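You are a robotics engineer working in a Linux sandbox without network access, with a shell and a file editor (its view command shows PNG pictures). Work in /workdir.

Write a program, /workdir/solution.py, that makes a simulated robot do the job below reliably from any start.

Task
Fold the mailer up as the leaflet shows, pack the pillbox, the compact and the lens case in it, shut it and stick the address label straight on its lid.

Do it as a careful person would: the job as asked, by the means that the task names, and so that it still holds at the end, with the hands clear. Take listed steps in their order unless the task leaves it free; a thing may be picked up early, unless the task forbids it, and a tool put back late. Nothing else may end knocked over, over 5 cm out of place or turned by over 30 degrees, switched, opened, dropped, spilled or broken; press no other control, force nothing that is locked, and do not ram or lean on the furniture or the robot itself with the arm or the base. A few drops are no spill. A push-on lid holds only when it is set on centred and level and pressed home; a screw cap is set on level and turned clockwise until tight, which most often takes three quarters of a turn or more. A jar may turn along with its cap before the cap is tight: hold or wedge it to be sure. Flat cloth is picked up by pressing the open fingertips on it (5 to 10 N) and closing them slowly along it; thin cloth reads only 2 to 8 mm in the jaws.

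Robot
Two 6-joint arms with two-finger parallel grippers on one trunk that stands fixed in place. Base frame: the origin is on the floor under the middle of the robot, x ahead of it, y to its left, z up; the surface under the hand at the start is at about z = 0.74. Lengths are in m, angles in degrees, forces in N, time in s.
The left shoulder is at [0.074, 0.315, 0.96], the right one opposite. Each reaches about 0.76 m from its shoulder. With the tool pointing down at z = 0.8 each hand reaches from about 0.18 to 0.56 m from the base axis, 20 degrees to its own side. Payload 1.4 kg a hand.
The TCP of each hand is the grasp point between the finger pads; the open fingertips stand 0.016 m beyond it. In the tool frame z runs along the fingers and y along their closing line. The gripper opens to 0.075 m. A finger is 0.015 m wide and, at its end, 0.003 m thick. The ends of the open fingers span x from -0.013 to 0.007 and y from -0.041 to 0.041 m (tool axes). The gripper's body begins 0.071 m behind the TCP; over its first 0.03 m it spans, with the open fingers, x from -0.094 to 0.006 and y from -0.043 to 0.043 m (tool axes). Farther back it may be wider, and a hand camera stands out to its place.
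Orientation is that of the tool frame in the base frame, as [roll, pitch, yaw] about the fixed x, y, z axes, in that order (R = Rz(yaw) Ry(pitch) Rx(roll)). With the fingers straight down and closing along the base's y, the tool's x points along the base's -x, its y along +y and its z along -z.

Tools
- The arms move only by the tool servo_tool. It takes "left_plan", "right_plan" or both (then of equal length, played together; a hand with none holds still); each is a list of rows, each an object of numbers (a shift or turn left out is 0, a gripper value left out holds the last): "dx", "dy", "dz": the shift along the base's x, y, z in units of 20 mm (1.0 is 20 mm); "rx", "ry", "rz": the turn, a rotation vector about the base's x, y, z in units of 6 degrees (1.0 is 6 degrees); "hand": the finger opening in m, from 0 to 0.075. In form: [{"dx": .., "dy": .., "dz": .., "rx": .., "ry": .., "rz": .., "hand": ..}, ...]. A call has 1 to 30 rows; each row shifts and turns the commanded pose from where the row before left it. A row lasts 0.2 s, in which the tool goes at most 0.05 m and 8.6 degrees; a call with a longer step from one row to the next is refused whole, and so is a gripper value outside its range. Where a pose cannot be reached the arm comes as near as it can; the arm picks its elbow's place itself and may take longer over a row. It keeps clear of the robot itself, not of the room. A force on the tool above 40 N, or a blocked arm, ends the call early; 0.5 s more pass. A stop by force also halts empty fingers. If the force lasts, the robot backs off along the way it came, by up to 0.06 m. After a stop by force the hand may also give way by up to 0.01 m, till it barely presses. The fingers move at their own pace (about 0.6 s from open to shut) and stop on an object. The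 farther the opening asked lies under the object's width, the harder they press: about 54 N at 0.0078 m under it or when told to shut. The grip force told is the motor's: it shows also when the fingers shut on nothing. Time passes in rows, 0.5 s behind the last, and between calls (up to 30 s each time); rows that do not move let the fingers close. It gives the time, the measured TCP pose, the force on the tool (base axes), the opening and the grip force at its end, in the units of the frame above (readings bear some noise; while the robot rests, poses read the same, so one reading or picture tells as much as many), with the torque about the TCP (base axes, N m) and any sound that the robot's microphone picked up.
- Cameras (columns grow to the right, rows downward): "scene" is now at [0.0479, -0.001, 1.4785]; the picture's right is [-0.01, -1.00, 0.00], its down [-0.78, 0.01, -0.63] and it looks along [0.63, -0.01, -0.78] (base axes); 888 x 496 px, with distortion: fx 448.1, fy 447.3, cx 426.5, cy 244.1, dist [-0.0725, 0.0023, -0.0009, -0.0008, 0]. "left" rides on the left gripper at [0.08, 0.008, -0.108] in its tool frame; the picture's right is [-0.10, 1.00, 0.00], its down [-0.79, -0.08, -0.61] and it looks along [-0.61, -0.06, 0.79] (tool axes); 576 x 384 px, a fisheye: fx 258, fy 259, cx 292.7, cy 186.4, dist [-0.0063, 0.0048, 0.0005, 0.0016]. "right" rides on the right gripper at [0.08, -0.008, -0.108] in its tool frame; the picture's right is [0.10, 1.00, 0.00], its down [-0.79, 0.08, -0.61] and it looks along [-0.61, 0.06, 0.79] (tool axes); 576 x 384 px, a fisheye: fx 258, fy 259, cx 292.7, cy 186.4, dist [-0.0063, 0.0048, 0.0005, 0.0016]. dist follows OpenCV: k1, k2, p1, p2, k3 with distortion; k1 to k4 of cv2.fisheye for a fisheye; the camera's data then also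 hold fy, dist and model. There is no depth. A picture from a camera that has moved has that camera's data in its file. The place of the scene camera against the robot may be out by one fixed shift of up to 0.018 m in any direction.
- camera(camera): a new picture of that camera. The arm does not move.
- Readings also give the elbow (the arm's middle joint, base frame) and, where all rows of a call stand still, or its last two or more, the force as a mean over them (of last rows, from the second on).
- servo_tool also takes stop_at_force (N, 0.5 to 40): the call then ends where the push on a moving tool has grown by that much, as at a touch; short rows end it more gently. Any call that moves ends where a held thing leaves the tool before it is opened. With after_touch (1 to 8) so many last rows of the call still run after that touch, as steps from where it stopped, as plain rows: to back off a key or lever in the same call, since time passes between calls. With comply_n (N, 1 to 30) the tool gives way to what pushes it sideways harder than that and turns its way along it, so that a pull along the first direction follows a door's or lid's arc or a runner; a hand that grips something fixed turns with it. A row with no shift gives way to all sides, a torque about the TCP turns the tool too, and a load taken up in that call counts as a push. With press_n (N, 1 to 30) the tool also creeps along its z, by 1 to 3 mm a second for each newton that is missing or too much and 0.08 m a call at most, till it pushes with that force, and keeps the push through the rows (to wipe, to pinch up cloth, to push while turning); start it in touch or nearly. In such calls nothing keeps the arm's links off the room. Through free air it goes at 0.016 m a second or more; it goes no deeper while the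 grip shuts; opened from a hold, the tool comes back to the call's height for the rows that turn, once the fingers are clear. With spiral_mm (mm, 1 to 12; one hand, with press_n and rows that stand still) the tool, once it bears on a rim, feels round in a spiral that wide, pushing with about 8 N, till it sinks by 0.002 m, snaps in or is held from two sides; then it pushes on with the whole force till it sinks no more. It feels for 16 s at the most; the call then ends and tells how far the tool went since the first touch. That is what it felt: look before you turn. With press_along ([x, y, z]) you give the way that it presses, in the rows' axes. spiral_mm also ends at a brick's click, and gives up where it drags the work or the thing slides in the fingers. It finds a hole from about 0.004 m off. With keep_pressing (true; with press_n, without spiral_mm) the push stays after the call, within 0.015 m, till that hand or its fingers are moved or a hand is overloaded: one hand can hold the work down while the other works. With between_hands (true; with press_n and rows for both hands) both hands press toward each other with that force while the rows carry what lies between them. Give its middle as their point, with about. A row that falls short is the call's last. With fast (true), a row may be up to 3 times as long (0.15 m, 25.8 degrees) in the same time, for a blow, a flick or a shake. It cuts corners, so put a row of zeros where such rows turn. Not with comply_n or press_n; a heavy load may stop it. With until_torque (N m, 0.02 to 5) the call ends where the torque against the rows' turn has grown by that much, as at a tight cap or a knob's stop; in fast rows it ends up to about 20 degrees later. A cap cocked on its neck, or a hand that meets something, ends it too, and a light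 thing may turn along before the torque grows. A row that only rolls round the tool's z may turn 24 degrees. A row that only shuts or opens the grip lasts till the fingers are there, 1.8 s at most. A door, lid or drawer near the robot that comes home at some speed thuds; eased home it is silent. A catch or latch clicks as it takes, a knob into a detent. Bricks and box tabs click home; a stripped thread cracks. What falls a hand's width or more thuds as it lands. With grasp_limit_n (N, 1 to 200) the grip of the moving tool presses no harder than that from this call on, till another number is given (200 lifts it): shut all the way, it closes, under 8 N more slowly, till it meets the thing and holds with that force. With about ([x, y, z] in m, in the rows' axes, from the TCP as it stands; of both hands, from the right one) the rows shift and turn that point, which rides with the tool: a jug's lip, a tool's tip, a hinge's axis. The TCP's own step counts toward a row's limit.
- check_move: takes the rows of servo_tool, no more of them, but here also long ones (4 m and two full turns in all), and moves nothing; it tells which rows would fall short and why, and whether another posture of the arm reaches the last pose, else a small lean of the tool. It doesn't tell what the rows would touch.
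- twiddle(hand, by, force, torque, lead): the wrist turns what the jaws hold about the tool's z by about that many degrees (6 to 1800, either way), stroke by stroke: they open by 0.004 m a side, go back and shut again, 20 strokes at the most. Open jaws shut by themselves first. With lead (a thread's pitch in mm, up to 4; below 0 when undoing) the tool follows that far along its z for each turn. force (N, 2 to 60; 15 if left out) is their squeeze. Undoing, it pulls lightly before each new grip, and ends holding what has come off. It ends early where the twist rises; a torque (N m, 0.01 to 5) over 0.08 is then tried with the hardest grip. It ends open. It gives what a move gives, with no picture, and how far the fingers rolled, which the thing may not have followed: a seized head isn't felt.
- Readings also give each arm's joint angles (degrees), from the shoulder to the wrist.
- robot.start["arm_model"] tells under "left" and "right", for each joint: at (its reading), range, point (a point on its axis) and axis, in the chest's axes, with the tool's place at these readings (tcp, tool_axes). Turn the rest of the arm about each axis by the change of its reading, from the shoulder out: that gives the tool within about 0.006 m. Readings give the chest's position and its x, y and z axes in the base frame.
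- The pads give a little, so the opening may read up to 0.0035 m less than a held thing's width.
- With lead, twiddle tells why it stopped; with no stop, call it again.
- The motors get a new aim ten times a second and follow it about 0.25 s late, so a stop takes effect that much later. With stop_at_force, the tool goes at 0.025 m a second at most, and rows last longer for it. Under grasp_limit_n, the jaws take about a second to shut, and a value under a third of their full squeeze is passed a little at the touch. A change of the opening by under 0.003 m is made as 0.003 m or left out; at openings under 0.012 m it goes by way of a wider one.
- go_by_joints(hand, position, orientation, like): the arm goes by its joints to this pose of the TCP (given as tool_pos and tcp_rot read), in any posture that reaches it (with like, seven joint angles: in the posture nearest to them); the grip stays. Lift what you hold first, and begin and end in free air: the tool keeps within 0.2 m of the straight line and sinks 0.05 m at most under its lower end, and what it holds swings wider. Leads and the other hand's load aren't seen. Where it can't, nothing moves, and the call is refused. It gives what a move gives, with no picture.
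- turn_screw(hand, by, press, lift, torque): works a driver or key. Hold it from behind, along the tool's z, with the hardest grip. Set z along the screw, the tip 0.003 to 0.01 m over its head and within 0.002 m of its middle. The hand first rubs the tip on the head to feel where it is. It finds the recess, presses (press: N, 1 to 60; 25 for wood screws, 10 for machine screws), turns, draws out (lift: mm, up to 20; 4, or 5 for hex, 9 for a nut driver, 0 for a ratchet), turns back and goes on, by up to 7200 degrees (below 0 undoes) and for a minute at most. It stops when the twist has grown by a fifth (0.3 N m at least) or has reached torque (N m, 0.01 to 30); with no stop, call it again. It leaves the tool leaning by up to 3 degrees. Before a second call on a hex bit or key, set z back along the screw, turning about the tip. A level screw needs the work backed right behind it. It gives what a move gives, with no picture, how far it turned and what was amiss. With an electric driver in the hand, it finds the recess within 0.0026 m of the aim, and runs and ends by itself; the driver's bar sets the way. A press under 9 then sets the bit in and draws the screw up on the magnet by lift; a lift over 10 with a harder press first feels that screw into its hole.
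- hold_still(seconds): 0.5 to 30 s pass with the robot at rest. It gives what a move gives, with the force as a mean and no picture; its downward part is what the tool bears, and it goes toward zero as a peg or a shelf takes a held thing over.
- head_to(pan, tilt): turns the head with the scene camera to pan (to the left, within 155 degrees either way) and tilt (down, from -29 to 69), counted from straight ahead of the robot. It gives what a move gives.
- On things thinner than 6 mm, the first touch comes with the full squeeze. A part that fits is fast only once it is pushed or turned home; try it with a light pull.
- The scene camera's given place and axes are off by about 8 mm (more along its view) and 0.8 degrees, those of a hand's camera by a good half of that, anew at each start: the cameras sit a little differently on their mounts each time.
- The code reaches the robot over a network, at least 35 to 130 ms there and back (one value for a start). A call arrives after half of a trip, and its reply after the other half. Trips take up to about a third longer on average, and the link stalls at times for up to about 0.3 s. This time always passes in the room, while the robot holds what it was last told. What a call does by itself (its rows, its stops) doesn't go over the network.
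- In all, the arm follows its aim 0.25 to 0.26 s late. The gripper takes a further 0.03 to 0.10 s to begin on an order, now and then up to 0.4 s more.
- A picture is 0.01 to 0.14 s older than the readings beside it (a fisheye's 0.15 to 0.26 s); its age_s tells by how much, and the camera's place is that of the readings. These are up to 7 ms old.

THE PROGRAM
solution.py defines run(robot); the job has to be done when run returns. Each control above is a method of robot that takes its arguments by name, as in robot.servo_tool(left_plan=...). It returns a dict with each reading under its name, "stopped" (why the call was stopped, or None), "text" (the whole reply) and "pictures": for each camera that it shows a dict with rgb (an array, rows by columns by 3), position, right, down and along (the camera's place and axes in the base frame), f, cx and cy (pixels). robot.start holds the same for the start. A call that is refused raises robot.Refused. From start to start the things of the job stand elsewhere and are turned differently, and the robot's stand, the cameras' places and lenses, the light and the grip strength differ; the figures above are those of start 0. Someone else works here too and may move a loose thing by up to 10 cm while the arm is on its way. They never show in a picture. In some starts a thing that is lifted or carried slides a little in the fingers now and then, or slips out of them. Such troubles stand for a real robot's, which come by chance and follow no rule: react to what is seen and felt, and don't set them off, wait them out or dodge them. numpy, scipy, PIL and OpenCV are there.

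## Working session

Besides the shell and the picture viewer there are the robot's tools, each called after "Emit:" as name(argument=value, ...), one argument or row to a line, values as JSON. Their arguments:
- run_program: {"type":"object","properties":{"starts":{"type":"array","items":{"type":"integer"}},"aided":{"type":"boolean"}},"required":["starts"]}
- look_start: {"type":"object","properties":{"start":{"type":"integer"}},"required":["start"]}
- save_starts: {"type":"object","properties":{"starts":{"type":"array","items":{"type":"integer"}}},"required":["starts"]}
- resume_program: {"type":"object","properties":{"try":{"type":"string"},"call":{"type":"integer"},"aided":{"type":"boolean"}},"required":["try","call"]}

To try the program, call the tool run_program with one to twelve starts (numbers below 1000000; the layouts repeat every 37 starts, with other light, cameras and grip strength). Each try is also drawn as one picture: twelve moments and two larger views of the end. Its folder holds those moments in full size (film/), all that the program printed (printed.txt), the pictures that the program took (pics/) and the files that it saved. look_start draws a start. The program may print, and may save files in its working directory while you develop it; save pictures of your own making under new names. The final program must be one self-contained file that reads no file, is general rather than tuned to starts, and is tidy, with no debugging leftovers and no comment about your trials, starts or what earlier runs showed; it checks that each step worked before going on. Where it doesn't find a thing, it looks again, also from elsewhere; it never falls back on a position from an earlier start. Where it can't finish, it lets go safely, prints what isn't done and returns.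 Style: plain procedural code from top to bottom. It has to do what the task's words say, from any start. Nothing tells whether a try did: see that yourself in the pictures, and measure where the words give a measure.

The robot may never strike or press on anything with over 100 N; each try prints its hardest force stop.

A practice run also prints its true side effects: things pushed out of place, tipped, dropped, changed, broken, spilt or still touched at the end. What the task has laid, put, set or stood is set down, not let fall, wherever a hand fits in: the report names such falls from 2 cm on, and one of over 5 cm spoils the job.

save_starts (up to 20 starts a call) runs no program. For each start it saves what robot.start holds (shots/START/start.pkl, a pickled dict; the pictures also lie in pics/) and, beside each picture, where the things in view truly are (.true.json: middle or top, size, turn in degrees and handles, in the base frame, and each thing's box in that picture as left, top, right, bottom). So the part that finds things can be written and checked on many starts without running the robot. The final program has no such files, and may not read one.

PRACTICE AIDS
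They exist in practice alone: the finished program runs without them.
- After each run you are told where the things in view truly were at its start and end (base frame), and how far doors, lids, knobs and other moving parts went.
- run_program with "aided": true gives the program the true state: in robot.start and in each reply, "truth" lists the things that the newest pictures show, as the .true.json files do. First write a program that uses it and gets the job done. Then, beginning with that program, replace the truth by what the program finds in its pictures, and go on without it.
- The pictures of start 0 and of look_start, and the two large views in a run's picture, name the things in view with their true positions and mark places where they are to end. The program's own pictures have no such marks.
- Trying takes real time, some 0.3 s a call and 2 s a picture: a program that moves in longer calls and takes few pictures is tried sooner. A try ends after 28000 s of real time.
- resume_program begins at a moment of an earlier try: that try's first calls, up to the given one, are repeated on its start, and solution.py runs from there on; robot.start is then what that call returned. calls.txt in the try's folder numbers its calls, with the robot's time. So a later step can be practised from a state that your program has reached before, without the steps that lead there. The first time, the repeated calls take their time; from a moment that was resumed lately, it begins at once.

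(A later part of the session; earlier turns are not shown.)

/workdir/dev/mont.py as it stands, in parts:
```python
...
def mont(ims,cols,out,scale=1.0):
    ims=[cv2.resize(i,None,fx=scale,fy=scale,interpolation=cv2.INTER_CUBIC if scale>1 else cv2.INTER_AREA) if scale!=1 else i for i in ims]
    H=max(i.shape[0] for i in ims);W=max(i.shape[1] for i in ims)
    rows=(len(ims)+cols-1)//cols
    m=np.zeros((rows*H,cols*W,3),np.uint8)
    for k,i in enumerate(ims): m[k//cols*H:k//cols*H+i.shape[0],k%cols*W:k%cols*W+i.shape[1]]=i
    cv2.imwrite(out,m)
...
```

```bash
cd /workdir/dev; for n in 15 16 17 18 31 32 33 35 36 37 38; do echo "#### exp$n"; cat exp$n.py; done
```

```text
#### exp15
FROM='021_start0/state_drag'
def floor_at(th): return about((0.0565,0,0),ry(np.radians(th)))
def wall(a): return panel_frames({'front':a})['front']
def work():
    B=S['box'];h='right';w=0.075;pitch=38;Y=-0.04
    inner=(0.005,-w/2,0);edge=(0.005,w/2,0)
    x=-0.1195-0.003+w
    f=lambda z,roll,x=x,w=w:B@pose((x,Y,z),270,pitch,roll,(0.005,-w/2,0))
    move(left=frame(None,(-0.1,0.2,0.1))@wanted('left'));park('left')
    move(right=[(f(0.1,2),w),f(0.012,2)]);settle(h)
    move(right=[f(0.002,2)],speed=0.015);tellp('touch',h,edge)
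    d=B[:3,0]
    move(right=[(None,None,d*1.5+(0,0,-10)),(None,None,d*3+(0,0,-22))],rest=2);tellp('press',h,edge)
    for stage in range(2):
        squeeze(h,13,1,0.045);tellp('sq',h,edge);snap(h,'sq')
        g=S['reply'][h+'_gripper_width'];xi=(inv(B)@where(h)@(0.005,-g/2,0,1))[0];note('inner at',xi*1000)
        move(right=[(f(0.002,roll,xi,g),None,d*1+(0,0,-22)) for roll in (-5,-15,-28,-36,-43)],speed=0.06,rest=2);tellp('rolled',h,(0.005,-g/2,0));snap(h,'rolled')
        move(right=[(f(0.002,-43,xi),w,d*1.5+(0,0,-12))],options=dict(grasp_limit_n=200))
        move(right=[f(0.002,roll,xi+0.002) for roll in (-28,-15)]+[(f(0.002,0,xi+0.002),None,d*2+(0,0,-22 if stage==0 else -3))],speed=0.12);tellp('back',h,inner);B1,A=look('back',h)
    B=B1
    mark('pried')
    a=A['front'];D=0.063*math.sin(math.radians(a))-0.002;keys=[]
    for al in np.linspace(a,90,7):
        e=apply(wall(al),(-0.1195,Y,0));t=math.radians(al);g=D/math.tan(t)+0.003/math.sin(t)
        keys.append((B@pose(e+(-0.0015,0,0),270,pitch,0,(0.005,g/2,0))@frame(None,(0,0,0))  ,g if al<89 else 0.0,(0,0,-2.5,*(0.2*B[:3,1]))))
        keys[-1]=(frame(None,(0,0,-D))@keys[-1][0],)+keys[-1][1:]
    move(right=keys,speed=0.05,rest=2);tell6('shut',h);snap(h,'shut')
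    B,A=look('held')
    G=inv(wall(A['front']))@inv(B)@where(h);note('grasp',G[:3,3]*1000,np.degrees(rotvec(G[:3,:3]@pose((0,0,0),270,pitch,90)[:3,:3].T)))
    G=pose((G[0,3],G[1,3],0),270,pitch,90)
    def key(B,th,al,f=0,m=0,down=0):
        t=np.radians(th);T=B@floor_at(th)@wall(al)@G
        F=B[:3,:3]@(f*math.sin(t),0,f*math.cos(t))
        M=B[:3,1]*m+np.cross(apply(B@floor_at(th),(-0.0565,-0.02,0))-apply(T,(0,0,-TIP)),F)
        return (T,None,np.r_[F+(0,0,-down),M])
    B2=frame(None,(0.41,0,0.7415))
    unload(h)
    move(right=[key(B,0,68),key(B2,0,68)],speed=0.08);settle(h);tell6('moved',h);B,A=look('moved')
    G1=inv(wall(A['front']))@inv(B)@where(h);note('grasp',G1[:3,3]*1000)
    S['G']=G
    mark('held')
    hold=lambda z:B@pose((0.092,0.05,z),80,42,0)
    move(left=[(hold(0.08),0.0),hold(0.012)]);settle('left')
    move(left=[hold(0.002),(None,None,(0,0,-18))],speed=0.03);tell6('hold','left')
    for th,al,f,m in ((5,66,1,0),(20,55,2.5,-0.12),(40,40,3.5,-0.19),(60,24,3.8,-0.2),(76,10,4,-0.2)):
        carry(h,[key(B,th,al,f,m)],tries=0,tag='lift %d'%th);look('lift %d %d'%(th,al))
    move(right=key(B,76,10,4,-0.2,6),speed=0.06)
    move(left=[(None,None,NO_PUSH),B@pose((0.10,0.09,0.05),80,42,0),B@pose((0.10,0.28,0.12),100,30,0)]);look('no holder')
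    for th,al in ((88,2),(98,-5),(108,-12)):
        carry(h,[key(B,th,al,4,-0.2,6)],tries=2*(th>100),tag='lift %d'%th);look('lift %d %d'%(th,al))
    unload(h)
    move(right=[key(B,88,4),key(B,60,25),key(B,30,50),key(B,0,75)],speed=0.08);tell6('down',h);look('down')
    carry(h,[key(B,0,a,-2.5,0.22) for a in (85,98,110)],tag='over');look('over')
    unload(h)
    move(right=[key(B,0,88),(None,0.03)],rest=3);look('open')
    move(right=frame(None,(0,0,0.08))@wanted(h));look('end')
    mark('walls')
#### exp16
FROM='028_start0/state_held'
def wall(a): return panel_frames({'front':a})['front']
def work():
    h='right';B=S['box'];G=S['G'];r=S['robot']
    def key(al,down=0,m=0): return (B@wall(al)@G,None,np.r_[0,0,-down,B[:3,1]*m+np.cross(apply(B,(-0.0565,-0.02,0))-apply(B@wall(al)@G,(0,0,-TIP)),(0,0,-down))])
    def wait(t): S['reply']=r.hold_still(seconds=t)
    def free(a):
        unload(h);move(right=[key(a),(None,0.04)],rest=2);look('free')
    free(50)
    for top,t in ((110,0.5),(110,25)):
        move(right=[(None,0.0)],rest=2)
        carry(h,[key(a,2.5,0.22) for a in (80,top)],tag='over',tries=1);look('over');wait(t);tell6('held',h);look('held')
        free(60)
        wait(15);look('later')
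    move(right=frame(None,(-0.02,0,0.07))@wanted(h));B,A=look()
    hold=lambda z:B@pose((0.04,0.06,z),90,42,0)
    move(left=[(hold(0.08),0.0),hold(0.012)]);settle('left')
    move(left=[hold(0.002),(None,None,(0,0,-18))],speed=0.03)
    def push(al,f):
        F=wall(al);return (B@pose(apply(F,(-0.0565-0.047,-0.05,-0.0035)),270,35,0,(0.005,0,0)),None,B[:3,:3]@F[:3,2]*f)
    move(right=[(B@pose((-0.125,-0.05,0.1),270,35,0),0.0),B@pose((-0.115,-0.05,0.045),270,35,0)])
    for top in (130,150,165,177):
        move(right=[push(90,2),push(110,4)],speed=0.06)
        carry(h,[push(a,5) for a in np.arange(top,112,-20)[::-1]],tag='push',tries=2);look('push %d'%top)
        unload(h);move(right=[push(a,0) for a in (130,110,90)]+[B@pose((-0.105,-0.05,0.045),270,35,0)]);look('free')
    wait(20);look('later')
#### exp17
FROM='028_start0/state_held'
def floor_at(th): return about((0.0565,0,0),ry(np.radians(th)))
def wall(a): return panel_frames({'front':a})['front']
def work():
    h='right';B=S['box'];G=S['G']
    def key(B,th,al,f=0,m=0,c=0):
        t=np.radians(th);T=B@floor_at(th)@wall(al)@G
        F=B[:3,:3]@ry(t)@(c,0,f)
        M=B[:3,1]*m+np.cross(apply(B@floor_at(th),(-0.0565,-0.02,0))-apply(T,(0,0,-TIP)),F)
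        return (T,None,np.r_[F,M])
    B2=frame(None,(0.365,0,0.7415))
    unload(h)
    move(right=[key(B,0,75),key(B2,0,75)],speed=0.08);settle(h);B,A=look('moved')
    hold=lambda z:B@pose((0.092,0.05,z),80,42,0)
    move(left=[(hold(0.08),0.0),hold(0.012)]);settle('left')
    move(left=[hold(0.002),(None,None,(0,0,-18))],speed=0.03);tell6('hold','left')
    for k in ((5,72,1,0),(20,58,2.5,-0.12),(40,42,3.5,-0.19),(60,28,3.8,-0.2),(74,20,4,-0.2)):
        carry(h,[key(B,*k)],tries=0,tag='lift %d'%k[0])
    look('lift')
    unload(h);move(right=[key(B,55,35,2,-0.1),key(B,34,50,0,0,2)],speed=0.08);look('relaxed')
    hold2=lambda z:B@pose((0.245,0.055,z),110,40,0)
    move(left=[(None,None,NO_PUSH),hold(0.02),hold2(0.02),hold2(0.012)]);settle('left')
    move(left=[hold2(0.002),(None,None,(0,0,-18))],speed=0.03);tell6('hold2','left');look('hold2')
    for k in ((55,40,2.5,-0.08,5),(76,25,4,-0.15,6),(100,-3,4,-0.2,5),(120,-24,4.2,-0.22,4),(141,-42,4.2,-0.22,4)):
        carry(h,[key(B,*k)],tries=2*(k[0]>130),tag='lift %d'%k[0]);look('lift %d %d'%k[:2])
    unload(h)
    move(right=[key(B,120,-24,2,-0.15,3),key(B,100,-3,1,-0.1,2),key(B,76,22,0,-0.05,1)],speed=0.08);look('back at 76')
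    move(left=[(None,None,NO_PUSH),hold2(0.02),B@pose((0.2,0.25,0.04),110,40,0),B@pose((0.0,0.32,0.15),140,10,0)]);look('no holder')
    move(right=[key(B,50,40),key(B,25,55),key(B,0,68)],speed=0.08);tell6('down',h);look('down')
    move(right=[key(B,0,55),(None,0.06)],rest=3);look('free')
    mark('back')
    move(right=[(None,0.0)],rest=3)
    carry(h,[key(B,0,a,-2.5,0.22) for a in (80,100,120,138)],tag='over');look('over')
    unload(h)
    move(right=[key(B,0,110),key(B,0,80),(None,0.04)],rest=3);look('open')
    move(right=frame(None,(0,0,0.08))@wanted(h));look('end')
    mark('walls')
#### exp18
FROM='028_start0/state_held'
def work():
    h='right';B=S['box']
    B2=frame(None,(0.365,0,0.7415))
    unload(h)
    move(right=[key(B,0,75),key(B2,0,75)],speed=0.08);settle(h);B,A=look('moved')
    hold('left',B@pose((0.092,0.05,0.002),80,42,0))
    move(right=[key(B,*k) for k in ((5,72,1,0),(20,58,2,-0.1),(40,42,2.7,-0.15),(60,28,3,-0.17),(74,20,3.2,-0.17))],speed=0.07,rest=4);tell6('lift',h)
    look('lift')
    unload(h);move(right=[key(B,55,35,1.5,-0.1),key(B,36,50,0,0,2)],speed=0.08)
    let_go('left',0.02);hold('left',B@pose((0.243,0.055,0.002),110,40,0),15,0.02);B1,A=look('hold2')
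    for k in ((55,40,2,-0.08,4),(76,22,3.2,-0.15,5),(100,-6,4,-0.2,5),(120,-26,4.2,-0.22,4),(143,-46,4.5,-0.22,4)):
        carry(h,[key(B,*k)],tries=2*(k[0]>130),tag='lift %d'%k[0])
    look('top');wait(6);look('dwelt')
    unload(h)
    move(right=[key(B,120,-26,2,-0.15,3),key(B,100,-6,1,-0.1,2),key(B,80,18,0,-0.05,1)],speed=0.08);look('back at 80')
    let_go('left',0.02);move(left=[B@pose((0.2,0.25,0.04),110,40,0),B@pose((0.03,0.25,0.12),90,30,0)])
    B2=frame(None,(0.42,0,0.7415))
    move(right=[key(B,50,45),key(B,25,62),key(B,0,85)],speed=0.08);look('down')
    move(right=key(B2,0,85),speed=0.08);settle(h);B,A=look('moved')
    hold('left',B@pose((0.025,0.05,0.002),90,30,0));B,A=look('holder')
    def push(al,f):
        F=wall(al);return (B@pose(apply(F,(-0.0565-0.042,-0.04,-0.002)),270,38,0,(0.005,0.015,0)),0.03,B[:3,:3]@F[:3,2]*f)
    move(right=[push(90,3),push(110,4.5)],speed=0.05)
    carry(h,[push(130,5.5),push(146,6)],tag='push',tries=2);look('push');wait(5);look('dwelt')
    unload(h);move(right=[push(a,0) for a in (120,95,75)]);move(right=up(wanted(h),0.06));let_go('left');park('left');B,A=look('free')
    mark('walls')
    for h,s in (('right',-1),('left',1)):
        pry(h,B@frame(rz(-s*math.pi/2),(0,s*0.158,0)),180+90*s,25,0.0635)
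        unload(h);move(**{h:[(None,0.04)]},rest=2);move(**{h:up(wanted(h),0.08)});park(h);B,A=look('pried')
    mark('pried')
#### exp31
FROM='032_start0/state_walls'
def work():
    h='right';B,A=look()
    hold('left',B@pose((0.028,0.055,0.002),90,32,0),20);B,A=look('holder')
    def push(al,f,z=0,r=0.042):
        F=wall(al);t=math.radians(min(180-al,max(22,165-al)))
        return (up(B@pose(apply(F,(-0.0565-r,-0.04,-0.002)),270,36,0,(0.005,0.015,0)),z),0.03,B[:3,:3]@(f*math.sin(t),0,-f*math.cos(t)))
    move(right=[push(72,0,z=0.06),push(72,0)]);settle(h)
    move(right=[push(90,1),push(110,3),push(130,5),push(142,8)],speed=0.05);tell6('push',h);look('push')
    for k in ((150,13),(158,17),(164,19)):
        move(right=push(*k),speed=0.03,rest=6);tell6('push',h);note(S['reply']['right_ft_force']);look('push')
    wait(4);look('dwelt')
    unload(h);move(right=[push(a,0) for a in (150,120,95,85)]);move(right=up(wanted(h),0.06));let_go('left');park('left','right');B,A=look('free')
    mark('over')
    for h,s in (('right',-1),('left',1)):
        ratchet(h,B@frame(rz(-s*math.pi/2),(0,s*0.158,0)),180+90*s,25,0.0635)
        park(h);B,A=look('pried')
    mark('pried')
#### exp32
FROM='048_start0/state_pried'
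def work():
    B,A=look()
    for h,o in (('left','right'),('right','left')):
        hold(o,B@pose((0.005,0.035*SIDE[o],0.002),180,15,15*SIDE[o]),18,0.11);B,A=look('holder')
        for which in ('back','front'):
            a,b,c=ear_keys(B,h,which,min(90,A[which]))
            move(**{h:[(k if isinstance(k,tuple) else (k,0.0)) for k in a]});settle(h)
            move(**{h:b},speed=0.06,rest=3);make_up(h);send({h:[(S[h]['want'],0.0,S[h]['push'])]*10});tell6('ear',h);look('ear',h)
            unload(h);move(**{h:c+[up(c[-1][0],0.1)]})
        let_go(o,0.11);move(**{o:B@pose((-0.05,0.2*SIDE[o],0.15),180,15,0),h:B@pose((-0.05,0.2*SIDE[h],0.15),180,15,0)})
        B,A=look('side done')
    mark('ears')
#### exp33
FROM='050_start0/state_ears'
def work():
    B,A=look()
    h,o='right','left'
    k=ear_hold(B,o,A['back']+2,0.03,e=87)
    move(**{o:[(up(frame(None,(-0.03,0,0))@k[0],0.07),0.03),k]});settle(o);look('at ear',o)
    squeeze(o,200,3);tell6('ear',o)
    move(**{o:[ear_hold(B,o,75,f=2),ear_hold(B,o,88,f=6),ear_hold(B,o,92,f=12)]},speed=0.05,rest=3);tell6('ear',o);B,A=look('held')
    mark('held')
    a,b=raise_keys(B,h,A['right inner'])
    move(**{h:[(k,0.0) for k in a]});settle(h)
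    move(**{h:b},speed=0.05,rest=2);show('raised',h)
    move(**{h:[vee(B,h,90,10,i,2.5,r,0.036,fo=2.5) for i,r in ((100,0.035),(120,0.036),(140,0.036))]},speed=0.04,rest=2);show('vee',h)
    unload(h);move(**{h:[strip(B,h,0.0,0.012,30,0.016)]},speed=0.04);settle(h);show('low',h)
    squeeze(h,200,4);show('low pinch',h)
    mark('pinched')
    move(**{h:[(None,0.014)]},rest=2)
    move(**{h:[strip(B,h,0.01,0.025,38),strip(B,h,0.028,0.022,46,0.0115)]},speed=0.04);settle(h);show('pitched',h)
    for f in (8,16,24):
        move(**{h:strip(B,h,0.028,0.02,46,None,f)},speed=0.02,rest=3);show('press %d'%f,h)
    squeeze(h,200,4);show('pinch',h)
    mark('pressed')
    move(**{h:strip(B,h,0.028,0.02,46,0.014,0)},speed=0.02,rest=3)
    move(**{h:strip(B,h,0.028,0.03,46)},speed=0.03);move(**{h:[(None,0.04)]},rest=3);show('open',h)
#### exp35
FROM='052_start0/state_pressed'
def work():
    B,A=look()
    S['left']['aim']=read_pose(S['reply'],'left');S['right']['trail']=TRAIL.copy();move(left=[(None,None)],rest=3)
    h,o='left','right';s=SIDE[h]
    move(**{o:[strip(B,o,0.028,0.02,46,0.0115,16)]},rest=2,speed=0.02)
    move(**{h:ear_hold(B,h,90,f=0)},speed=0.03,rest=3);move(**{h:[(None,0.025)]},rest=3)
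    move(**{h:[up(frame(None,(-0.03,0,0))@wanted(h),0.08),B@pose((0,0.17*s,0.12),180,30,0)]});look('free')
    move(**{o:strip(B,o,0.028,0.025,46,0.025,0)},speed=0.02,rest=1);move(**{o:up(frame(None,(-0.03,0,0))@wanted(o),0.07)});B,A=look('off')
    hold(o,B@pose((-0.008,-0.03*s,0.002),180,23,-6*s),18,0.09);B,A=look('holder')
    mark('holder')
    a,b=take_keys(B,h,A[h+' inner'],pitch=30)
    move(**{h:a});settle(h)
    move(**{h:b},speed=0.05,rest=3);show('taken',h)
    if S['reply'][h+'_gripper_width']<0.001: return
    move(**{h:[grip_key(B,h,*k,pitch=30) for k in ((15,92,2.5),(35,96,2.5),(60,100,2),(88,105,2),(70,102,0.5),(52,95,0))]},speed=0.06,rest=2);show('eased',h)
    move(**{h:[(None,0.04)]},rest=3);move(**{h:up(wanted(h),0.045)});B,A=look('free')
    mark('lifted')
    a,b=roll_keys(B,h)
    move(**{h:a});settle(h);show('outside',h)
    move(**{h:b[:3]},speed=0.05,rest=1);show('raise',h)
    move(**{h:b[3:]},speed=0.05,rest=2);show('low',h)
    for f in (12,22):
        move(**{h:strip(B,h,0.028,0.02,46,None,f)},speed=0.02,rest=3);show('press %d'%f,h)
    move(**{h:strip(B,h,0.028,0.025,46,0.025,0)},speed=0.02,rest=1);move(**{h:up(frame(None,(-0.03,0,0))@wanted(h),0.07)});show('open',h)
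    park(h);let_go(o);park(o);B,A=look('done')
    mark('boxed')
#### exp36
FROM='056_start0/state_lifted'
def work():
    B,A=look()
    h,o='left','right';s=SIDE[h]
    a,b=roll_keys(B,h)
    b[-2:]=[strip(B,h,0.028,0.028,46,0.017),strip(B,h,0.028,0.024,46,0.0135)]
    move(**{h:a});settle(h)
    move(**{h:b},speed=0.05,rest=4);show('low',h)
    mark('low')
    move(**{h:[(None,0.0102)]},rest=4);show('narrow',h)
    if S['reply'][h+'_grip_force']>12: return
    for f in (8,15,22):
        move(**{h:strip(B,h,0.028,0.02,46,None,f)},speed=0.02,rest=3);show('press %d'%f,h)
    move(**{h:strip(B,h,0.028,0.024,46,None,0)},speed=0.02,rest=3);move(**{h:[(None,0.025)]},rest=2);move(**{h:up(frame(None,(-0.03,0,0))@wanted(h),0.07)});show('open',h)
    park(h);let_go(o);park(o);B,A=look('done')
    mark('boxed')
#### exp37
FROM='057_start0/state_boxed'
def work():
    B,A=look()
    h='right'
    def ask(g,rows=5,**o):
        send({h:[(S[h]['want'],g,NO_PUSH)]*rows},**o);note('ask',g,o,S['reply'][h+'_gripper_width'],S['reply'][h+'_grip_force'])
    for g in (0.0105,0.0095,0.008,0.005,0.003):
        ask(0.016);ask(g)
    move(right=[(strip(B,h,0.02,0.1,40)[0],0.025),strip(B,h,0.02,0.03,40)[0]]);settle(h)
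    for g in (0.0115,0.0105,0.01,0.0095,0.009,0.008,0.006):
        ask(0.016);ask(g)
    for F in (3,6,10):
        ask(0.016,grasp_limit_n=200);ask(0.0,8,grasp_limit_n=F)
    ask(0.016,grasp_limit_n=200);ask(0.009,8,grasp_limit_n=5)
    ask(0.025,grasp_limit_n=200)
#### exp38
FROM='059_start0/state_boxed'
def work():
    B,A=look()
    T={t['name']:t for t in LOG[-1]['truth']}
    for n in ('pillbox','compact','lens case'):
        c=T[n]['centre'];note(T[n])
        move(left=(pose((c[0]-0.0075,c[1]+0.004,0.79),T[n]['yaw']+180,26),0.075));settle('left');snap('left',n)
    park('left')
    c=T['address label']['centre'];note(T['address label'],T['label feeder']);y=T['address label']['yaw']
    for d,z,p in ((0.06,0.86,30),(0.07,0.84,45)):
        a=math.radians(y+270)
        move(right=(pose((c[0]+d*math.cos(a),c[1]+d*math.sin(a),z),y+270,p),0.075));settle('right');snap('right','label')
    move(right=pose((c[0]-0.02,c[1]+0.08,0.87),90+30,20));settle('right');snap('right','label')
```

```bash
cd /workdir/dev; for n in 39 40 42 43 45 46; do echo "#### exp$n"; cat exp$n.py; done; echo; cat geo.py; cat show.py; cat fake.py
```

```text
#### exp39
FROM='059_start0/state_boxed'
def work():
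    h='left'
    for k in SIDE: S[k]['trail']=TRAIL.copy();resync(k)
    B,A=look();tell6('synced',h)
    def thing(n):
        snap('scene',n);t=[t for t in LOG[-1]['truth'] if t['name']==n][0];note(n,t['centre'],t['yaw'],t['tilt'])
        return np.array(t['centre'])+(-0.0075,0.004,0),t['yaw']
    for n,w,X,Y,head in (('pillbox',0.032,0.0,0.0,90),('compact',0.056,-0.008,0.026,180),('lens case',0.03,-0.013,-0.032,90)):
        c,y=thing(n);hd=180 if n=='compact' else (y-90)%180+90
        T=pose((c[0],c[1],0.7545),hd,26,0,(0.002,0,0))
        move(left=[(up(T,0.12),min(0.075,w+0.024)),up(T,0.025)],speed=0.15);settle(h);snap(h,'over')
        move(left=T,speed=0.05);squeeze(h,15,2);tell6('gripped',h);note(S['reply']['left_grip_force'])
        P=B@pose((X,Y,0.0065),head,26,0,(0.002,0,0))
        move(left=[up(T,0.1),up(frame(None,(-0.04,0.1,0))@P,0.11),up(P,0.09),up(P,0.02)],speed=0.15);settle(h);snap(h,'held')
        move(left=[P,(None,None,(0,0,-2))],speed=0.04);tell6('down',h)
        move(left=[(None,w+0.006,NO_PUSH)],rest=2,options=dict(grasp_limit_n=200))
        if n=='pillbox':
            Q=lambda X,z,roll:B@pose((X,0,z),90,26,-roll,(0.002,0,0))
            move(left=[up(P,0.025),(Q(-0.024,0.03,0),0.0),Q(-0.024,0.008,0),Q(0.0,0.008,4),(Q(0.018,0.008,13),None,(1,0,0)),(Q(0.0,0.02,5),None,NO_PUSH)],speed=0.06)
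        move(left=[up(P,0.1),up(frame(None,(-0.04,0.2,0))@P,0.13)],speed=0.15);thing(n);B,A=look()
    park(h);look('packed')
    mark('packed')
#### exp40
FROM='061_start0/state_packed'
def grab_tuck(B,o):
    T=tuck_key(B,o,0)[0];out=frame(None,B[:3,:3]@(-0.0,SIDE[o]*0.05,0.045))@T
    move(**{o:[(frame(None,B[:3,:3]@(-0.03,SIDE[o]*0.15,0.03))@T,0.04),out]},speed=0.15);settle(o);snap(o,'tuck')
    move(**{o:T},speed=0.06);settle(o,tries=2)
    move(**{o:[(None,0.012),(None,0.0)]},rest=3,options=dict(grasp_limit_n=200));tell6('gripped',o)
    move(**{o:[tuck_key(B,o,0,f=5),tuck_key(B,o,0,f=10)]});tell6('pressed',o)
def drop_tuck(B,o):
    relax(o,0.03);T=wanted(o)
    move(**{o:[frame(None,B[:3,:3]@(0,SIDE[o]*0.05,0.04))@T,frame(None,B[:3,:3]@(-0.05,SIDE[o]*0.2,0.0))@T]},speed=0.15)
def wing(B,h):
    a,b,c=wing_keys(B,h)
    move(**{h:a},speed=0.15);settle(h,tries=2)
    for k in b:
        move(**{h:k},speed=0.06);tell6('wing',h)
        if k is b[3] or k is b[-1]: snap(h,'wing');snap('scene','wing')
    unload(h);move(**{h:c},speed=0.1)
def work():
    B,A=look()
    grab_tuck(B,'right');look('held')
    wing(B,'left');look('left wing')
    drop_tuck(B,'right');B,A=look('free')
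    grab_tuck(B,'left');look('held')
    wing(B,'right');park('right');look('right wing')
    mark('winged')
    for th in (15,30,45,60,70,78):
        move(left=tuck_key(B,'left',th,f=6),speed=0.06);tell6('twist %d'%th,'left');make_up('left',0.5)
        if th in (45,78): look('twist')
    snap('right','twist')
    unload('left');move(left=[tuck_key(B,'left',th) for th in (60,45)],speed=0.08)
    relax('left',0.03);T=wanted('left')
    move(left=[frame(None,B[:3,:3]@(-0.03,0.04,0.03))@T,frame(None,B[:3,:3]@(-0.05,0.2,0.0))@T],speed=0.12)
    park('left');look('twisted');snap('right','twisted')
    mark('twisted')
#### exp42
FROM='062_start0/state_winged'
def work():
    B=S['box'];h='right';o='left';Y=-0.018
    for th,m in ((12,0.15),(28,0.17),(45,0.14),(62,0.12),(78,0.12)):
        move(left=tuck_key(B,o,th,f=6,m=m),speed=0.06);tell6('twist %d'%th,o);make_up(o,0.5)
    look('twist')
    k=lid_key(B,h,0,78,0.047,lift=0.012,Y=Y)
    move(right=[(frame(None,(-0.03,-0.12,0.02))@k[0],k[1]),(frame(None,(0,-0.02,0.015))@k[0]),k],speed=0.15);settle(h,tries=2);snap(h,'over')
    move(right=lid_key(B,h,0,80,0.047,2,Y=Y),speed=0.03,rest=2);tell6('on',h);snap(h,'on')
    mark('handed')
    relax(o,0.025);T=wanted(o);snap(h,'opened')
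    move(left=[T@frame(None,(0,0,-0.06))],speed=0.08);snap(h,'left')
    move(left=[B@pose((-0.1,0.17,0.13),130,50,0)],speed=0.15)
    for lam,th,r,f,fl in ((0,95,0.044,3,0),(0,110,0.04,3.3,0),(0,122,0.038,3.5,1),(12,124,0.038,3.5,3),(25,124,0.038,3.5,3),(38,124,0.038,3.5,3),(50,124,0.038,3.5,3),(58,122,0.036,3.5,3),(64,120,0.032,3.5,3)):
        move(right=lid_key(B,h,lam,th,r,f,fl,Y=Y),speed=0.05);tell6('lid %d %d'%(lam,th),h);make_up(h,0.4);snap(o,'%d %d'%(lam,th))
    look('in')
    mark('entered')
#### exp43
FROM='065_start0/state_handed'
def work():
    B=S['box'];h='right';o='left';Y=-0.018
    relax(o,0.025);T=wanted(o)
    move(left=[T@frame(None,(0,0,-0.06)),B@pose((-0.12,0.13,0.17),150,40,0)],speed=0.12)
    for lam,th,r,F in ((0,95,0.044,(0,0,-2.5)),(0,110,0.04,(0.5,0,-3.3)),(2,120,0.036,(-0.5,0,-4)),(14,122,0.034,(-1.8,0,-6)),(27,122,0.034,(-1,0,-6)),(40,122,0.034,(0,0,-5)),(52,122,0.034,(0,0,-4)),(62,122,0.032,(0,0,-3.5)),(69,122,0.030,(0,0,-3.5))):
        k=lid_key(B,h,lam,th,r,Y=Y,roll=max(0,lam-35))
        move(right=(k[0],0.034 if lam>5 else k[1],B[:3,:3]@F),speed=0.05);tell6('lid %d %d'%(lam,th),h);make_up(h,0.4);snap(o,'%d %d'%(lam,th))
    for lam,roll,g,f in ((70,20,0.036,3),(72,6,0.042,3),(80,0,0.055,3),(90,0,0.06,4),(90,0,0.06,10),(90,0,0.06,20)):
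        move(right=top_key(B,h,lam,roll,g,0.028,f,Y),speed=0.05,rest=2);tell6('top %d %d'%(lam,f),h);snap(o,'%d %d'%(lam,f))
        if lam<90: make_up(h,0.3)
    unload(h);move(right=up(wanted(h),0.08),speed=0.05);park('left','right');look('shut');wait(10);look('later')
    mark('shut')
#### exp45
FROM='066_start0/state_shut'
def lab(tag):
    for c in ('left','right'): snap(c,tag)
    for t in LOG[-1]['truth']+LOG[-2]['truth']:
        if t['name']=='address label': note('>>',tag,t['centre'],t['yaw'],t['tilt'],t['size'],t['foot_top_z'],S['reply']['right_gripper_width'],S['reply']['right_ft_force']);break
def work():
    B,A=look();h='right'
    t=[t for t in LOG[-1]['truth'] if t['name']=='address label'][0]
    L=frame(rz(np.radians(t['yaw']+90)),np.array(t['centre'])+(-0.0075,0.004,0))
    def at(X,z,g,phi=45,p=-10,F=L,Y=0): return (F@pose((X,Y,z),270,p,phi,(0.0,g/2,0)),g)
    note(at(0,0,0.03)[0][:3,1])
    move(left=B@pose((-0.06,-0.05,0.16),140,45,0),speed=0.15)
    move(right=[at(-0.09,0.08,0.04,25),at(-0.085,0.015,0.04,40),at(-0.085,-0.012,0.04,40)],speed=0.1);tell6('first',h);settle(h);lab('near')
    move(right=[at(-0.06,-0.013,0.04),at(-0.032,-0.012,0.04)],speed=0.03);tell6('under',h);settle(h,tries=2);lab('under')
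    move(right=[at(-0.031,-0.004,0.018),at(-0.030,0.001,0.0)],speed=0.02,rest=3);lab('pinched')
    mark('pinched')
    move(right=[at(-0.025,0.02,0.0)],speed=0.03);lab('20')
    move(right=[at(-0.015,0.045,0.0)],speed=0.03);lab('45')
    move(right=[at(-0.015,0.1,0.0)],speed=0.03);lab('100');look('up')
    mark('peeled')
#### exp46
FROM='069_start0/state_peeled'
def lab(tag,cams=('left','right')):
    for c in cams: snap(c,tag)
    for t in LOG[-1]['truth']+LOG[-2]['truth']:
        if t['name']=='address label': note('>>',tag,t['centre'],t['yaw'],t['tilt'],t['foot_top_z'],S['reply']['right_gripper_width'],S['reply']['right_ft_force']);break
def work():
    B=S['box'];h='right';o='left';look();Y=-0.018;top=0.0645;free=0.06
    def at(X,z,g=0.0,phi=45,p=-10): return (B@pose((X,Y,top+z),270,p,phi,(0.0,g/2,0)),g)
    move(left=[B@pose((-0.03,0.12,0.16),140,30,0),B@pose((0.04,0.11,0.10),95,45,0)],speed=0.15)
    a=math.radians(49)
    move(right=[at(0.047-free*math.cos(a),0.11),at(0.047-free*math.cos(a),free*math.sin(a)+0.02)],speed=0.12);settle(h);lab('over')
    for d in (47,38,28,18,8,3):
        a=math.radians(d);k=free*(1-0.07*((49-d)/49)**2)
        move(right=at(0.047-k*math.cos(a),free*math.sin(a)),speed=0.03,rest=2);tell6('lay',h)
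        if d in (47,28,3): lab('lay %d'%d)
    P=B@pose((0.028,Y+0.012,top+0.001),90,42,0,(0.002,0,0))
    move(left=[(up(P,0.03),0.0),up(P,0.012)]);settle(o,tries=2);move(left=[P,(None,None,(0,0,-8))],speed=0.03);lab('pressed')
    mark('laid')
    move(right=[at(0.047-k,0.004,0.012)],speed=0.03,rest=2);lab('opened')
    move(right=[at(0.047-k-0.02,0.005,0.012)],speed=0.03);lab('20')
    move(right=[at(0.047-k-0.045,0.005,0.012)],speed=0.03);lab('45')
    move(right=[at(0.047-k-0.05,0.06,0.012,30)]);let_go(o);park('left','right');lab('end',('left','scene'))
    mark('stuck')

# dev only: shapes of the hands, clearances, drawing
import pickle,sys
for f in ['kin','cam','model','motion']: exec(open(f'/workdir/dev/{f}.py').read())
from scipy.spatial import ConvexHull,cKDTree
np.set_printoptions(precision=1,suppress=True,linewidth=200)
def pose(p,heading,pitch=0,roll=0,point=(0,0,0)):
    R=rz(math.radians(heading))@rx(math.pi+math.radians(roll))@ry(-math.radians(pitch))
    return frame(R,np.asarray(p,float)-R@point)
def boxv(lo,hi): return np.array([[x,y,z] for x in (lo[0],hi[0]) for y in (lo[1],hi[1]) for z in (lo[2],hi[2])],float)
def cyl(a,b,r,n=10):
    a,b=np.array(a,float),np.array(b,float);d=unit(b-a);u=unit(np.cross(d,(0.3,0.5,0.81)));v=np.cross(d,u)
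    c=np.array([u*math.cos(t)+v*math.sin(t) for t in np.arange(n)*2*np.pi/n])*r
    return np.r_[a+c,b+c]
PROFILE=[(-0.003,0),(-0.013,-0.016),(-0.03,-0.036),(-0.052,-0.056),(-0.09,-0.076),(-0.094,-0.087)]
def hand_parts(g):
    P={}
    for s in (1,-1):
        for k,(a,b) in enumerate(zip(PROFILE,PROFILE[1:])):
            P['f%s%d'%('+' if s>0 else '-',k)]=np.array([(x,s*(g/2+t),z) for xm,z in (a,b) for x in (xm,0.007) for t in (0,min(0.003-0.32*z,0.027))])
    P['rail']=boxv((-0.094,-0.048,-0.116),(0.006,0.048,-0.087))
    P['motor']=cyl((-0.044,0,-0.116),(-0.044,0,-0.16),0.03)
    P['cam']=boxv((0.066,-0.02,-0.142),(0.098,0.02,-0.112))
    P['bar']=cyl((-0.02,0,-0.135),(0.075,0,-0.135),0.008,6)
    return P
def arm_parts(h,T,g):
    q,m=tip_ik(h,T);L=links(h,q)
    P={k:apply(T,v) for k,v in hand_parts(g).items()}
    P['j5']=apply(L[4],cyl((-0.04,0,0),(0.033,0,0),0.031))
    P['m5']=apply(L[3],boxv((-0.092,-0.03,0.035),(-0.035,0.03,0.104)))
    P['l4']=apply(L[3],np.r_[boxv((-0.03,-0.03,-0.02),(0.02,0.03,0.025)),boxv((-0.07,-0.03,0.035),(-0.035,0.03,0.04))])
    P['j4']=apply(L[3],cyl((0,-0.04,0),(0,0.04,0),0.035))
    P['fore']=apply(L[2],cyl((-0.06,0,0.02),(-0.06,0,0.245),0.036))
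    P['upper']=apply(L[1],cyl((0,0,0),(0,0,0.264),0.045))
    return P,q,m
def card_parts(B,angles):
    F=panel_frames(angles)
    return {n:apply(B@F[n],[(x,y,z) for x,y in v[3] for z in (-0.0015,0.0015)]) for n,v in PANELS.items()}
def gjk(A,Bv):
    """distance between two convex hulls (0 if they overlap), Frank-Wolfe with exact line search"""
    v=A.mean(0)-Bv.mean(0);lo=0
    for _ in range(60):
        w=A[np.argmin(A@v)]-Bv[np.argmax(Bv@v)];n=np.linalg.norm(v)
        if n<1e-4: return 0.0
        lo=max(lo,w@v/n)
        if n-lo<4e-4: break
        d=w-v;v=v+d*min(1,-(v@d)/(d@d))
    return (lo+np.linalg.norm(v))/2 if lo>0 else 0.0
def nearest(P,Q,n=1,skip=()):
    out=[]
    sp={k:(v.mean(0),np.linalg.norm(v-v.mean(0),axis=1).max()) for k,v in P.items()}
    sq={k:(v.mean(0),np.linalg.norm(v-v.mean(0),axis=1).max()) for k,v in Q.items()}
    c=sorted((np.linalg.norm(sp[a][0]-sq[b][0])-sp[a][1]-sq[b][1],a,b) for a in P for b in Q if a not in skip and b not in skip)
    for lo,a,b in c:
        if len(out)>=n and lo>out[n-1][0]/1000: break
        out.append((round(float(gjk(P[a],Q[b]))*1000,1),a,b));out.sort()
    return out[:n]
def draw(groups,eye,at,size=(480,360),f=900,tag=''):
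    """groups: list of (parts,colour). z-buffer by painter on small triangles."""
    z=unit(np.array(at,float)-eye);x=unit(np.cross(z,(0,0,1)) if abs(z[2])<0.999 else (0,-1,0));R=np.c_[x,np.cross(z,x),z]
    W,Hh=size;img=np.full((Hh,W,3),235,np.uint8);zb=np.full((Hh,W),9.0);yy,xx=np.mgrid[:Hh,:W]
    for parts,col in groups:
        for v in parts.values():
            c=(v-eye)@R;uv=c[:,:2]/c[:,2:]*f+(W/2,Hh/2);hull=ConvexHull(c)
            for s,e in zip(hull.simplices,hull.equations):
                if e[3]<=0: continue
                t=uv[s];x0,y0=np.clip(np.floor(t.min(0)).astype(int),0,size);x1,y1=np.clip(np.ceil(t.max(0)).astype(int)+1,0,size)
                if x1<=x0 or y1<=y0: continue
                m=np.zeros((y1-y0,x1-x0),np.uint8);cv2.fillConvexPoly(m,np.round((t-(x0,y0))*16).astype(np.int32),1,shift=4)
                d=-e[3]/(e[0]*(xx[y0:y1,x0:x1]-W/2)/f+e[1]*(yy[y0:y1,x0:x1]-Hh/2)/f+e[2]-1e-12)
                k=(m>0)&(d<zb[y0:y1,x0:x1])&(d>c[:,2].min()-0.005)
                zb[y0:y1,x0:x1][k]=d[k];img[y0:y1,x0:x1][k]=np.array(col)*(0.45+0.55*abs(e[:3]@unit((0.3,0.6,0.75))))
    cv2.putText(img,tag,(3,14),0,0.5,(0,0,0),1)
    return img
import sys,pickle,cv2,numpy as np
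sys.path.append('/workdir/dev');from mont import mont
L=pickle.load(open(sys.argv[1]+'/log.pkl','rb'))
idx=eval(sys.argv[2]) if len(sys.argv)>2 else range(len(L))
ims=[]
for i in idx:
    if i>=len(L): break
    e=L[i];im=e['pic']['rgb'][...,::-1]
    if e['cam']!='scene': im=im[::-1,::-1]
    else:
        for f in ['kin','cam']: exec(open(f'/workdir/dev/{f}.py').read())
        B=e['S'].get('box')
        if B is not None:
            u,v=project(e['pic'],cam_pose(e['pic']),apply(B,(0.03,0,0.04))).astype(int)
            u=int(np.clip(u,144,888-144));v=int(np.clip(v,96,496-96))
            im=cv2.resize(im[v-96:v+96,u-144:u+144],None,fx=2,fy=2,interpolation=cv2.INTER_CUBIC)
        else: im=cv2.resize(im,(576,322))
    im=im.copy();cv2.putText(im,f"{i%len(L)} {e['cam']} {e['tag']}",(3,14),0,0.55,(0,255,255),1);ims.append(im)
mont(ims,int(sys.argv[3]) if len(sys.argv)>3 else 3,'/tmp/a.png',float(sys.argv[4]) if len(sys.argv)>4 else 0.8)
import pickle,sys
exec(open('solution.py').read())
B=frame(rz(np.radians(1)),(0.463,0.016,0.7415))
for h,s in SIDE.items():
  for p,head,tilt,tow in [((-0.04,0.08,0.15),150,0,0),((-0.0,0.03,0.08),150,10,150),((-0.03,0.02,0.07),80,25,140),((0.02,0.0,0.07),130,35,130),((-0.06,-0.03,0.07),220,15,150),((0.03,0.07,0.07),180,25,90),((-0.07,0.03,0.08),130,10,240)]:
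    q,m=tip_ik(h,B@lean((p[0],p[1]*s,p[2]),head*s,tilt,tow*s));print(h,np.degrees(q),round(m,2))
```

View /workdir/start0/pics/000_scene.png

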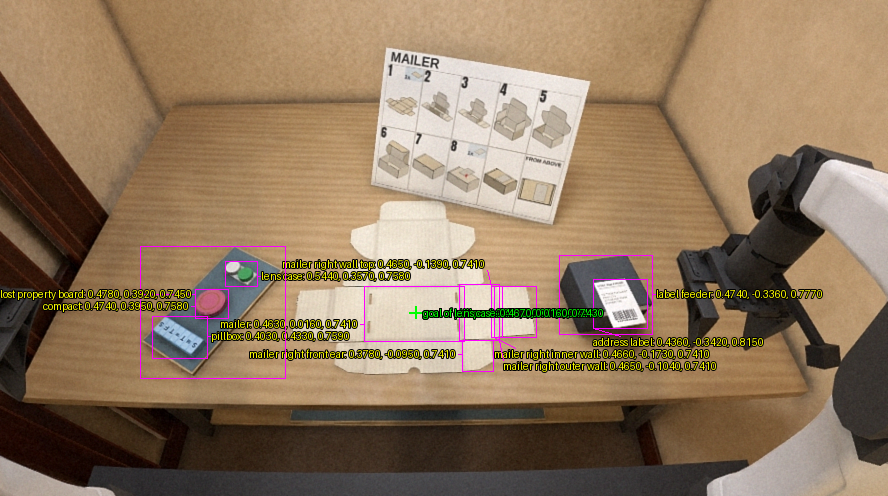

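```bash
cd /workdir; python3 -c "
import pickle,cv2,numpy as np,json
s=pickle.load(open('shots/0/start.pkl','rb'))
im=s['pictures']['scene']['rgb'][40:230,365:600,::-1]
cv2.imwrite('/tmp/a.png',cv2.resize(im,None,fx=4,fy=4,interpolation=cv2.INTER_CUBIC))
L=pickle.load(open('dev/lay.pkl','rb'))
for k,v in L[0].items(): print(k,{a:b for a,b in v.items() if a!='name'})
print({k:(v if k!='rgb' else v.shape) for k,v in s['pictures']['scene'].items()})
" | cut -c1-330; ls runs | tail -5; ls shots/0 shots/0/pics
```

```text
mailer {'centre': [0.463, 0.016, 0.741], 'size': [0.176, 0.113, 0.003], 'yaw': -89.0, 'tilt': 0, 'foot_top_z': [0.74, 0.743], 'box': [76, 198, 143, 242]}
pillbox {'centre': [0.403, 0.433, 0.759], 'size': [0.098, 0.032, 0.018], 'yaw': 62.0, 'tilt': 0, 'foot_top_z': [0.75, 0.768], 'box': [233, 175, 291, 210]}
mailer inside {'top': [0.467, 0.016, 0.743], 'size': [0.132, 0.086], 'yaw': -89.0}
compact {'centre': [0.474, 0.395, 0.758], 'size': [0.056, 0.056, 0.017], 'yaw': 62.0, 'tilt': 0, 'foot_top_z': [0.75, 0.767], 'box': [236, 211, 265, 235]}
lens case {'centre': [0.544, 0.357, 0.758], 'size': [0.062, 0.03, 0.017], 'yaw': 62.0, 'tilt': 0, 'foot_top_z': [0.75, 0.767], 'box': [230, 238, 256, 257]}
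address label {'centre': [0.436, -0.342, 0.815], 'size': [0.06, 0.09, 0.0], 'yaw': -82.0, 'tilt': 0, 'foot_top_z': [0.814, 0.816], 'box': [12, 218, 36, 244]}
label feeder {'centre': [0.474, -0.336, 0.777], 'size': [0.12, 0.118, 0.075], 'yaw': -82.0, 'tilt': 0, 'foot_top_z': [0.74, 0.815], 'box': [14, 207, 64, 261]}
mailer right inner wall {'centre': [0.466, -0.173, 0.741], 'handles': [[0.466, -0.197, 0.741]], 'moves': 'turns', 'axis': [-1.0, -0.01, 0.0], 'pivot': [0.465, -0.142, 0.741], 'now': 0.0, 'shut_open': [90.0, 0.0], 'box': [54, 206, 83, 237]}
mailer right wall top {'centre': [0.465, -0.139, 0.741], 'moves': 'turns', 'axis': [-1.0, -0.01, 0.0], 'pivot': [0.465, -0.136, 0.741], 'now': 0.0, 'shut_open': [90.0, 0.0], 'box': [63, 207, 84, 236]}
mailer right front ear {'centre': [0.378, -0.095, 0.741], 'handles': [[0.382, -0.115, 0.741]], 'moves': 'turns', 'axis': [-1.0, -0.01, 0.0], 'pivot': [0.376, -0.07, 0.741], 'now': -0.0, 'shut_open': [90.0, 0.0], 'box': [59, 185, 76, 206]}
lost property board {'centre': [0.478, 0.392, 0.745], 'size': [0.13, 0.25, 0.01], 'yaw': 62.0, 'tilt': 0, 'foot_top_z': [0.74, 0.75], 'box': [230, 158, 306, 264]}
mailer right outer wall {'centre': [0.465, -0.104, 0.741], 'moves': 'turns', 'axis': [-1.0, -0.01, 0.0], 'pivot': [0.464, -0.073, 0.741], 'now': -0.0, 'shut_open': [90.0, 0.0], 'box': [64, 204, 98, 239]}
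{'position': array([ 4.7900e-02, -1.0000e-03,  1.4785e+00]), 'right': array([-0.0104, -0.9999,  0.    ]), 'down': array([-0.7783,  0.0081, -0.6279]), 'along': array([ 0.6278, -0.0065, -0.7783]), 'f': 448.1, 'cx': 426.5, 'cy': 244.1, 'fy': 447.3, 'dist': array([-0.0725,  0.0023, -0.0009, -0.0008,  0.    ]), 'model': 'radial', 'ag
067_start0
068_start0
069_start0
070_start0
071_start0
shots/0:
pics
start.pkl

shots/0/pics:
000_left.json
000_left.png
000_left.true.json
000_right.json
000_right.png
000_right.true.json
000_scene.json
000_scene.png
000_scene.true.json
```

View /tmp/a.png

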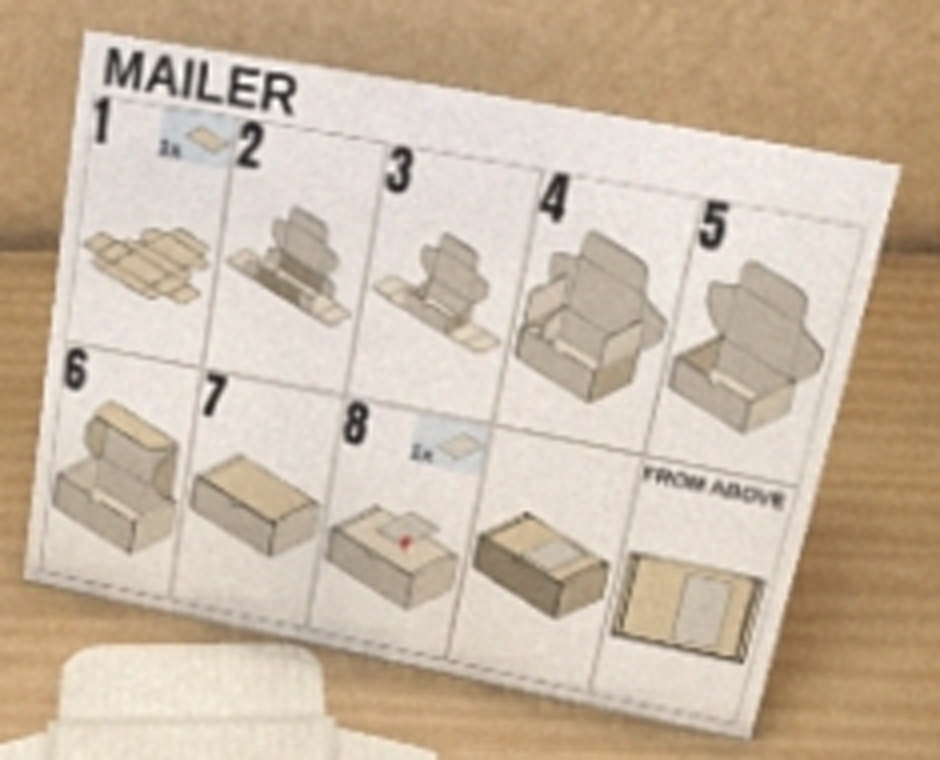

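```bash
cd /workdir; python3 -c "
import pickle,cv2,numpy as np,json,sys
sys.path.append('dev');from mont import mont
L=pickle.load(open('dev/lay.pkl','rb'))
print(type(L),len(L))
for n in ('mailer','pillbox','compact','lens case','address label','label feeder','lost property board'):
    print(n,set(tuple(L[i][n]['size']) for i in range(37) if n in L[i]),sum(n in L[i] for i in range(37)))
print(set(k for i in range(37) for k in L[i]))
ims=[]
for i in range(0,37,3):
    s=pickle.load(open('shots/%d/start.pkl'%i,'rb'))
    ims.append(s['pictures']['scene']['rgb'][...,::-1].copy())
mont(ims[:12],3,'/tmp/a.png',0.6)
"; cat dev/mont.py
```

```text
<class 'dict'> 37
mailer {(0.176, 0.113, 0.003)} 37
pillbox {(0.098, 0.032, 0.018)} 37
compact {(0.056, 0.056, 0.017)} 36
lens case {(0.062, 0.03, 0.017)} 37
address label {(0.06, 0.09, 0.0)} 37
label feeder {(0.12, 0.118, 0.075)} 16
lost property board {(0.13, 0.25, 0.01)} 18
{'compact', 'mailer right lid wing', 'mailer left wall top', 'lost property board', 'pillbox', 'mailer right wall top', 'mailer tuck flap', 'mailer right inner wall', 'mailer front wall', 'mailer left inner wall', 'mailer inside', 'mailer left outer wall', 'mailer right back ear', 'mailer left back ear', 'mailer lid', 'label feeder', 'mailer right outer wall', 'mailer', 'address label', 'mailer back wall', 'mailer left front ear', 'mailer right front ear', 'mailer left lid wing', 'lens case'}
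import sys,cv2,numpy as np
def mont(ims,cols,out,scale=1.0):
    ims=[cv2.resize(i,None,fx=scale,fy=scale,interpolation=cv2.INTER_CUBIC if scale>1 else cv2.INTER_AREA) if scale!=1 else i for i in ims]
    H=max(i.shape[0] for i in ims);W=max(i.shape[1] for i in ims)
    rows=(len(ims)+cols-1)//cols
    m=np.zeros((rows*H,cols*W,3),np.uint8)
    for k,i in enumerate(ims): m[k//cols*H:k//cols*H+i.shape[0],k%cols*W:k%cols*W+i.shape[1]]=i
    cv2.imwrite(out,m)
if __name__=='__main__':
    ims=[]
    for f in sys.argv[3:]:
        i=cv2.imread(f)
        if 'left' in f or 'right' in f: i=i[::-1,::-1].copy()
        cv2.putText(i,f.split('/')[-1][:-4],(3,14),0,0.5,(0,255,255),1); ims.append(i)
    mont(ims,int(sys.argv[1]),'/tmp/a.png',float(sys.argv[2]))
```

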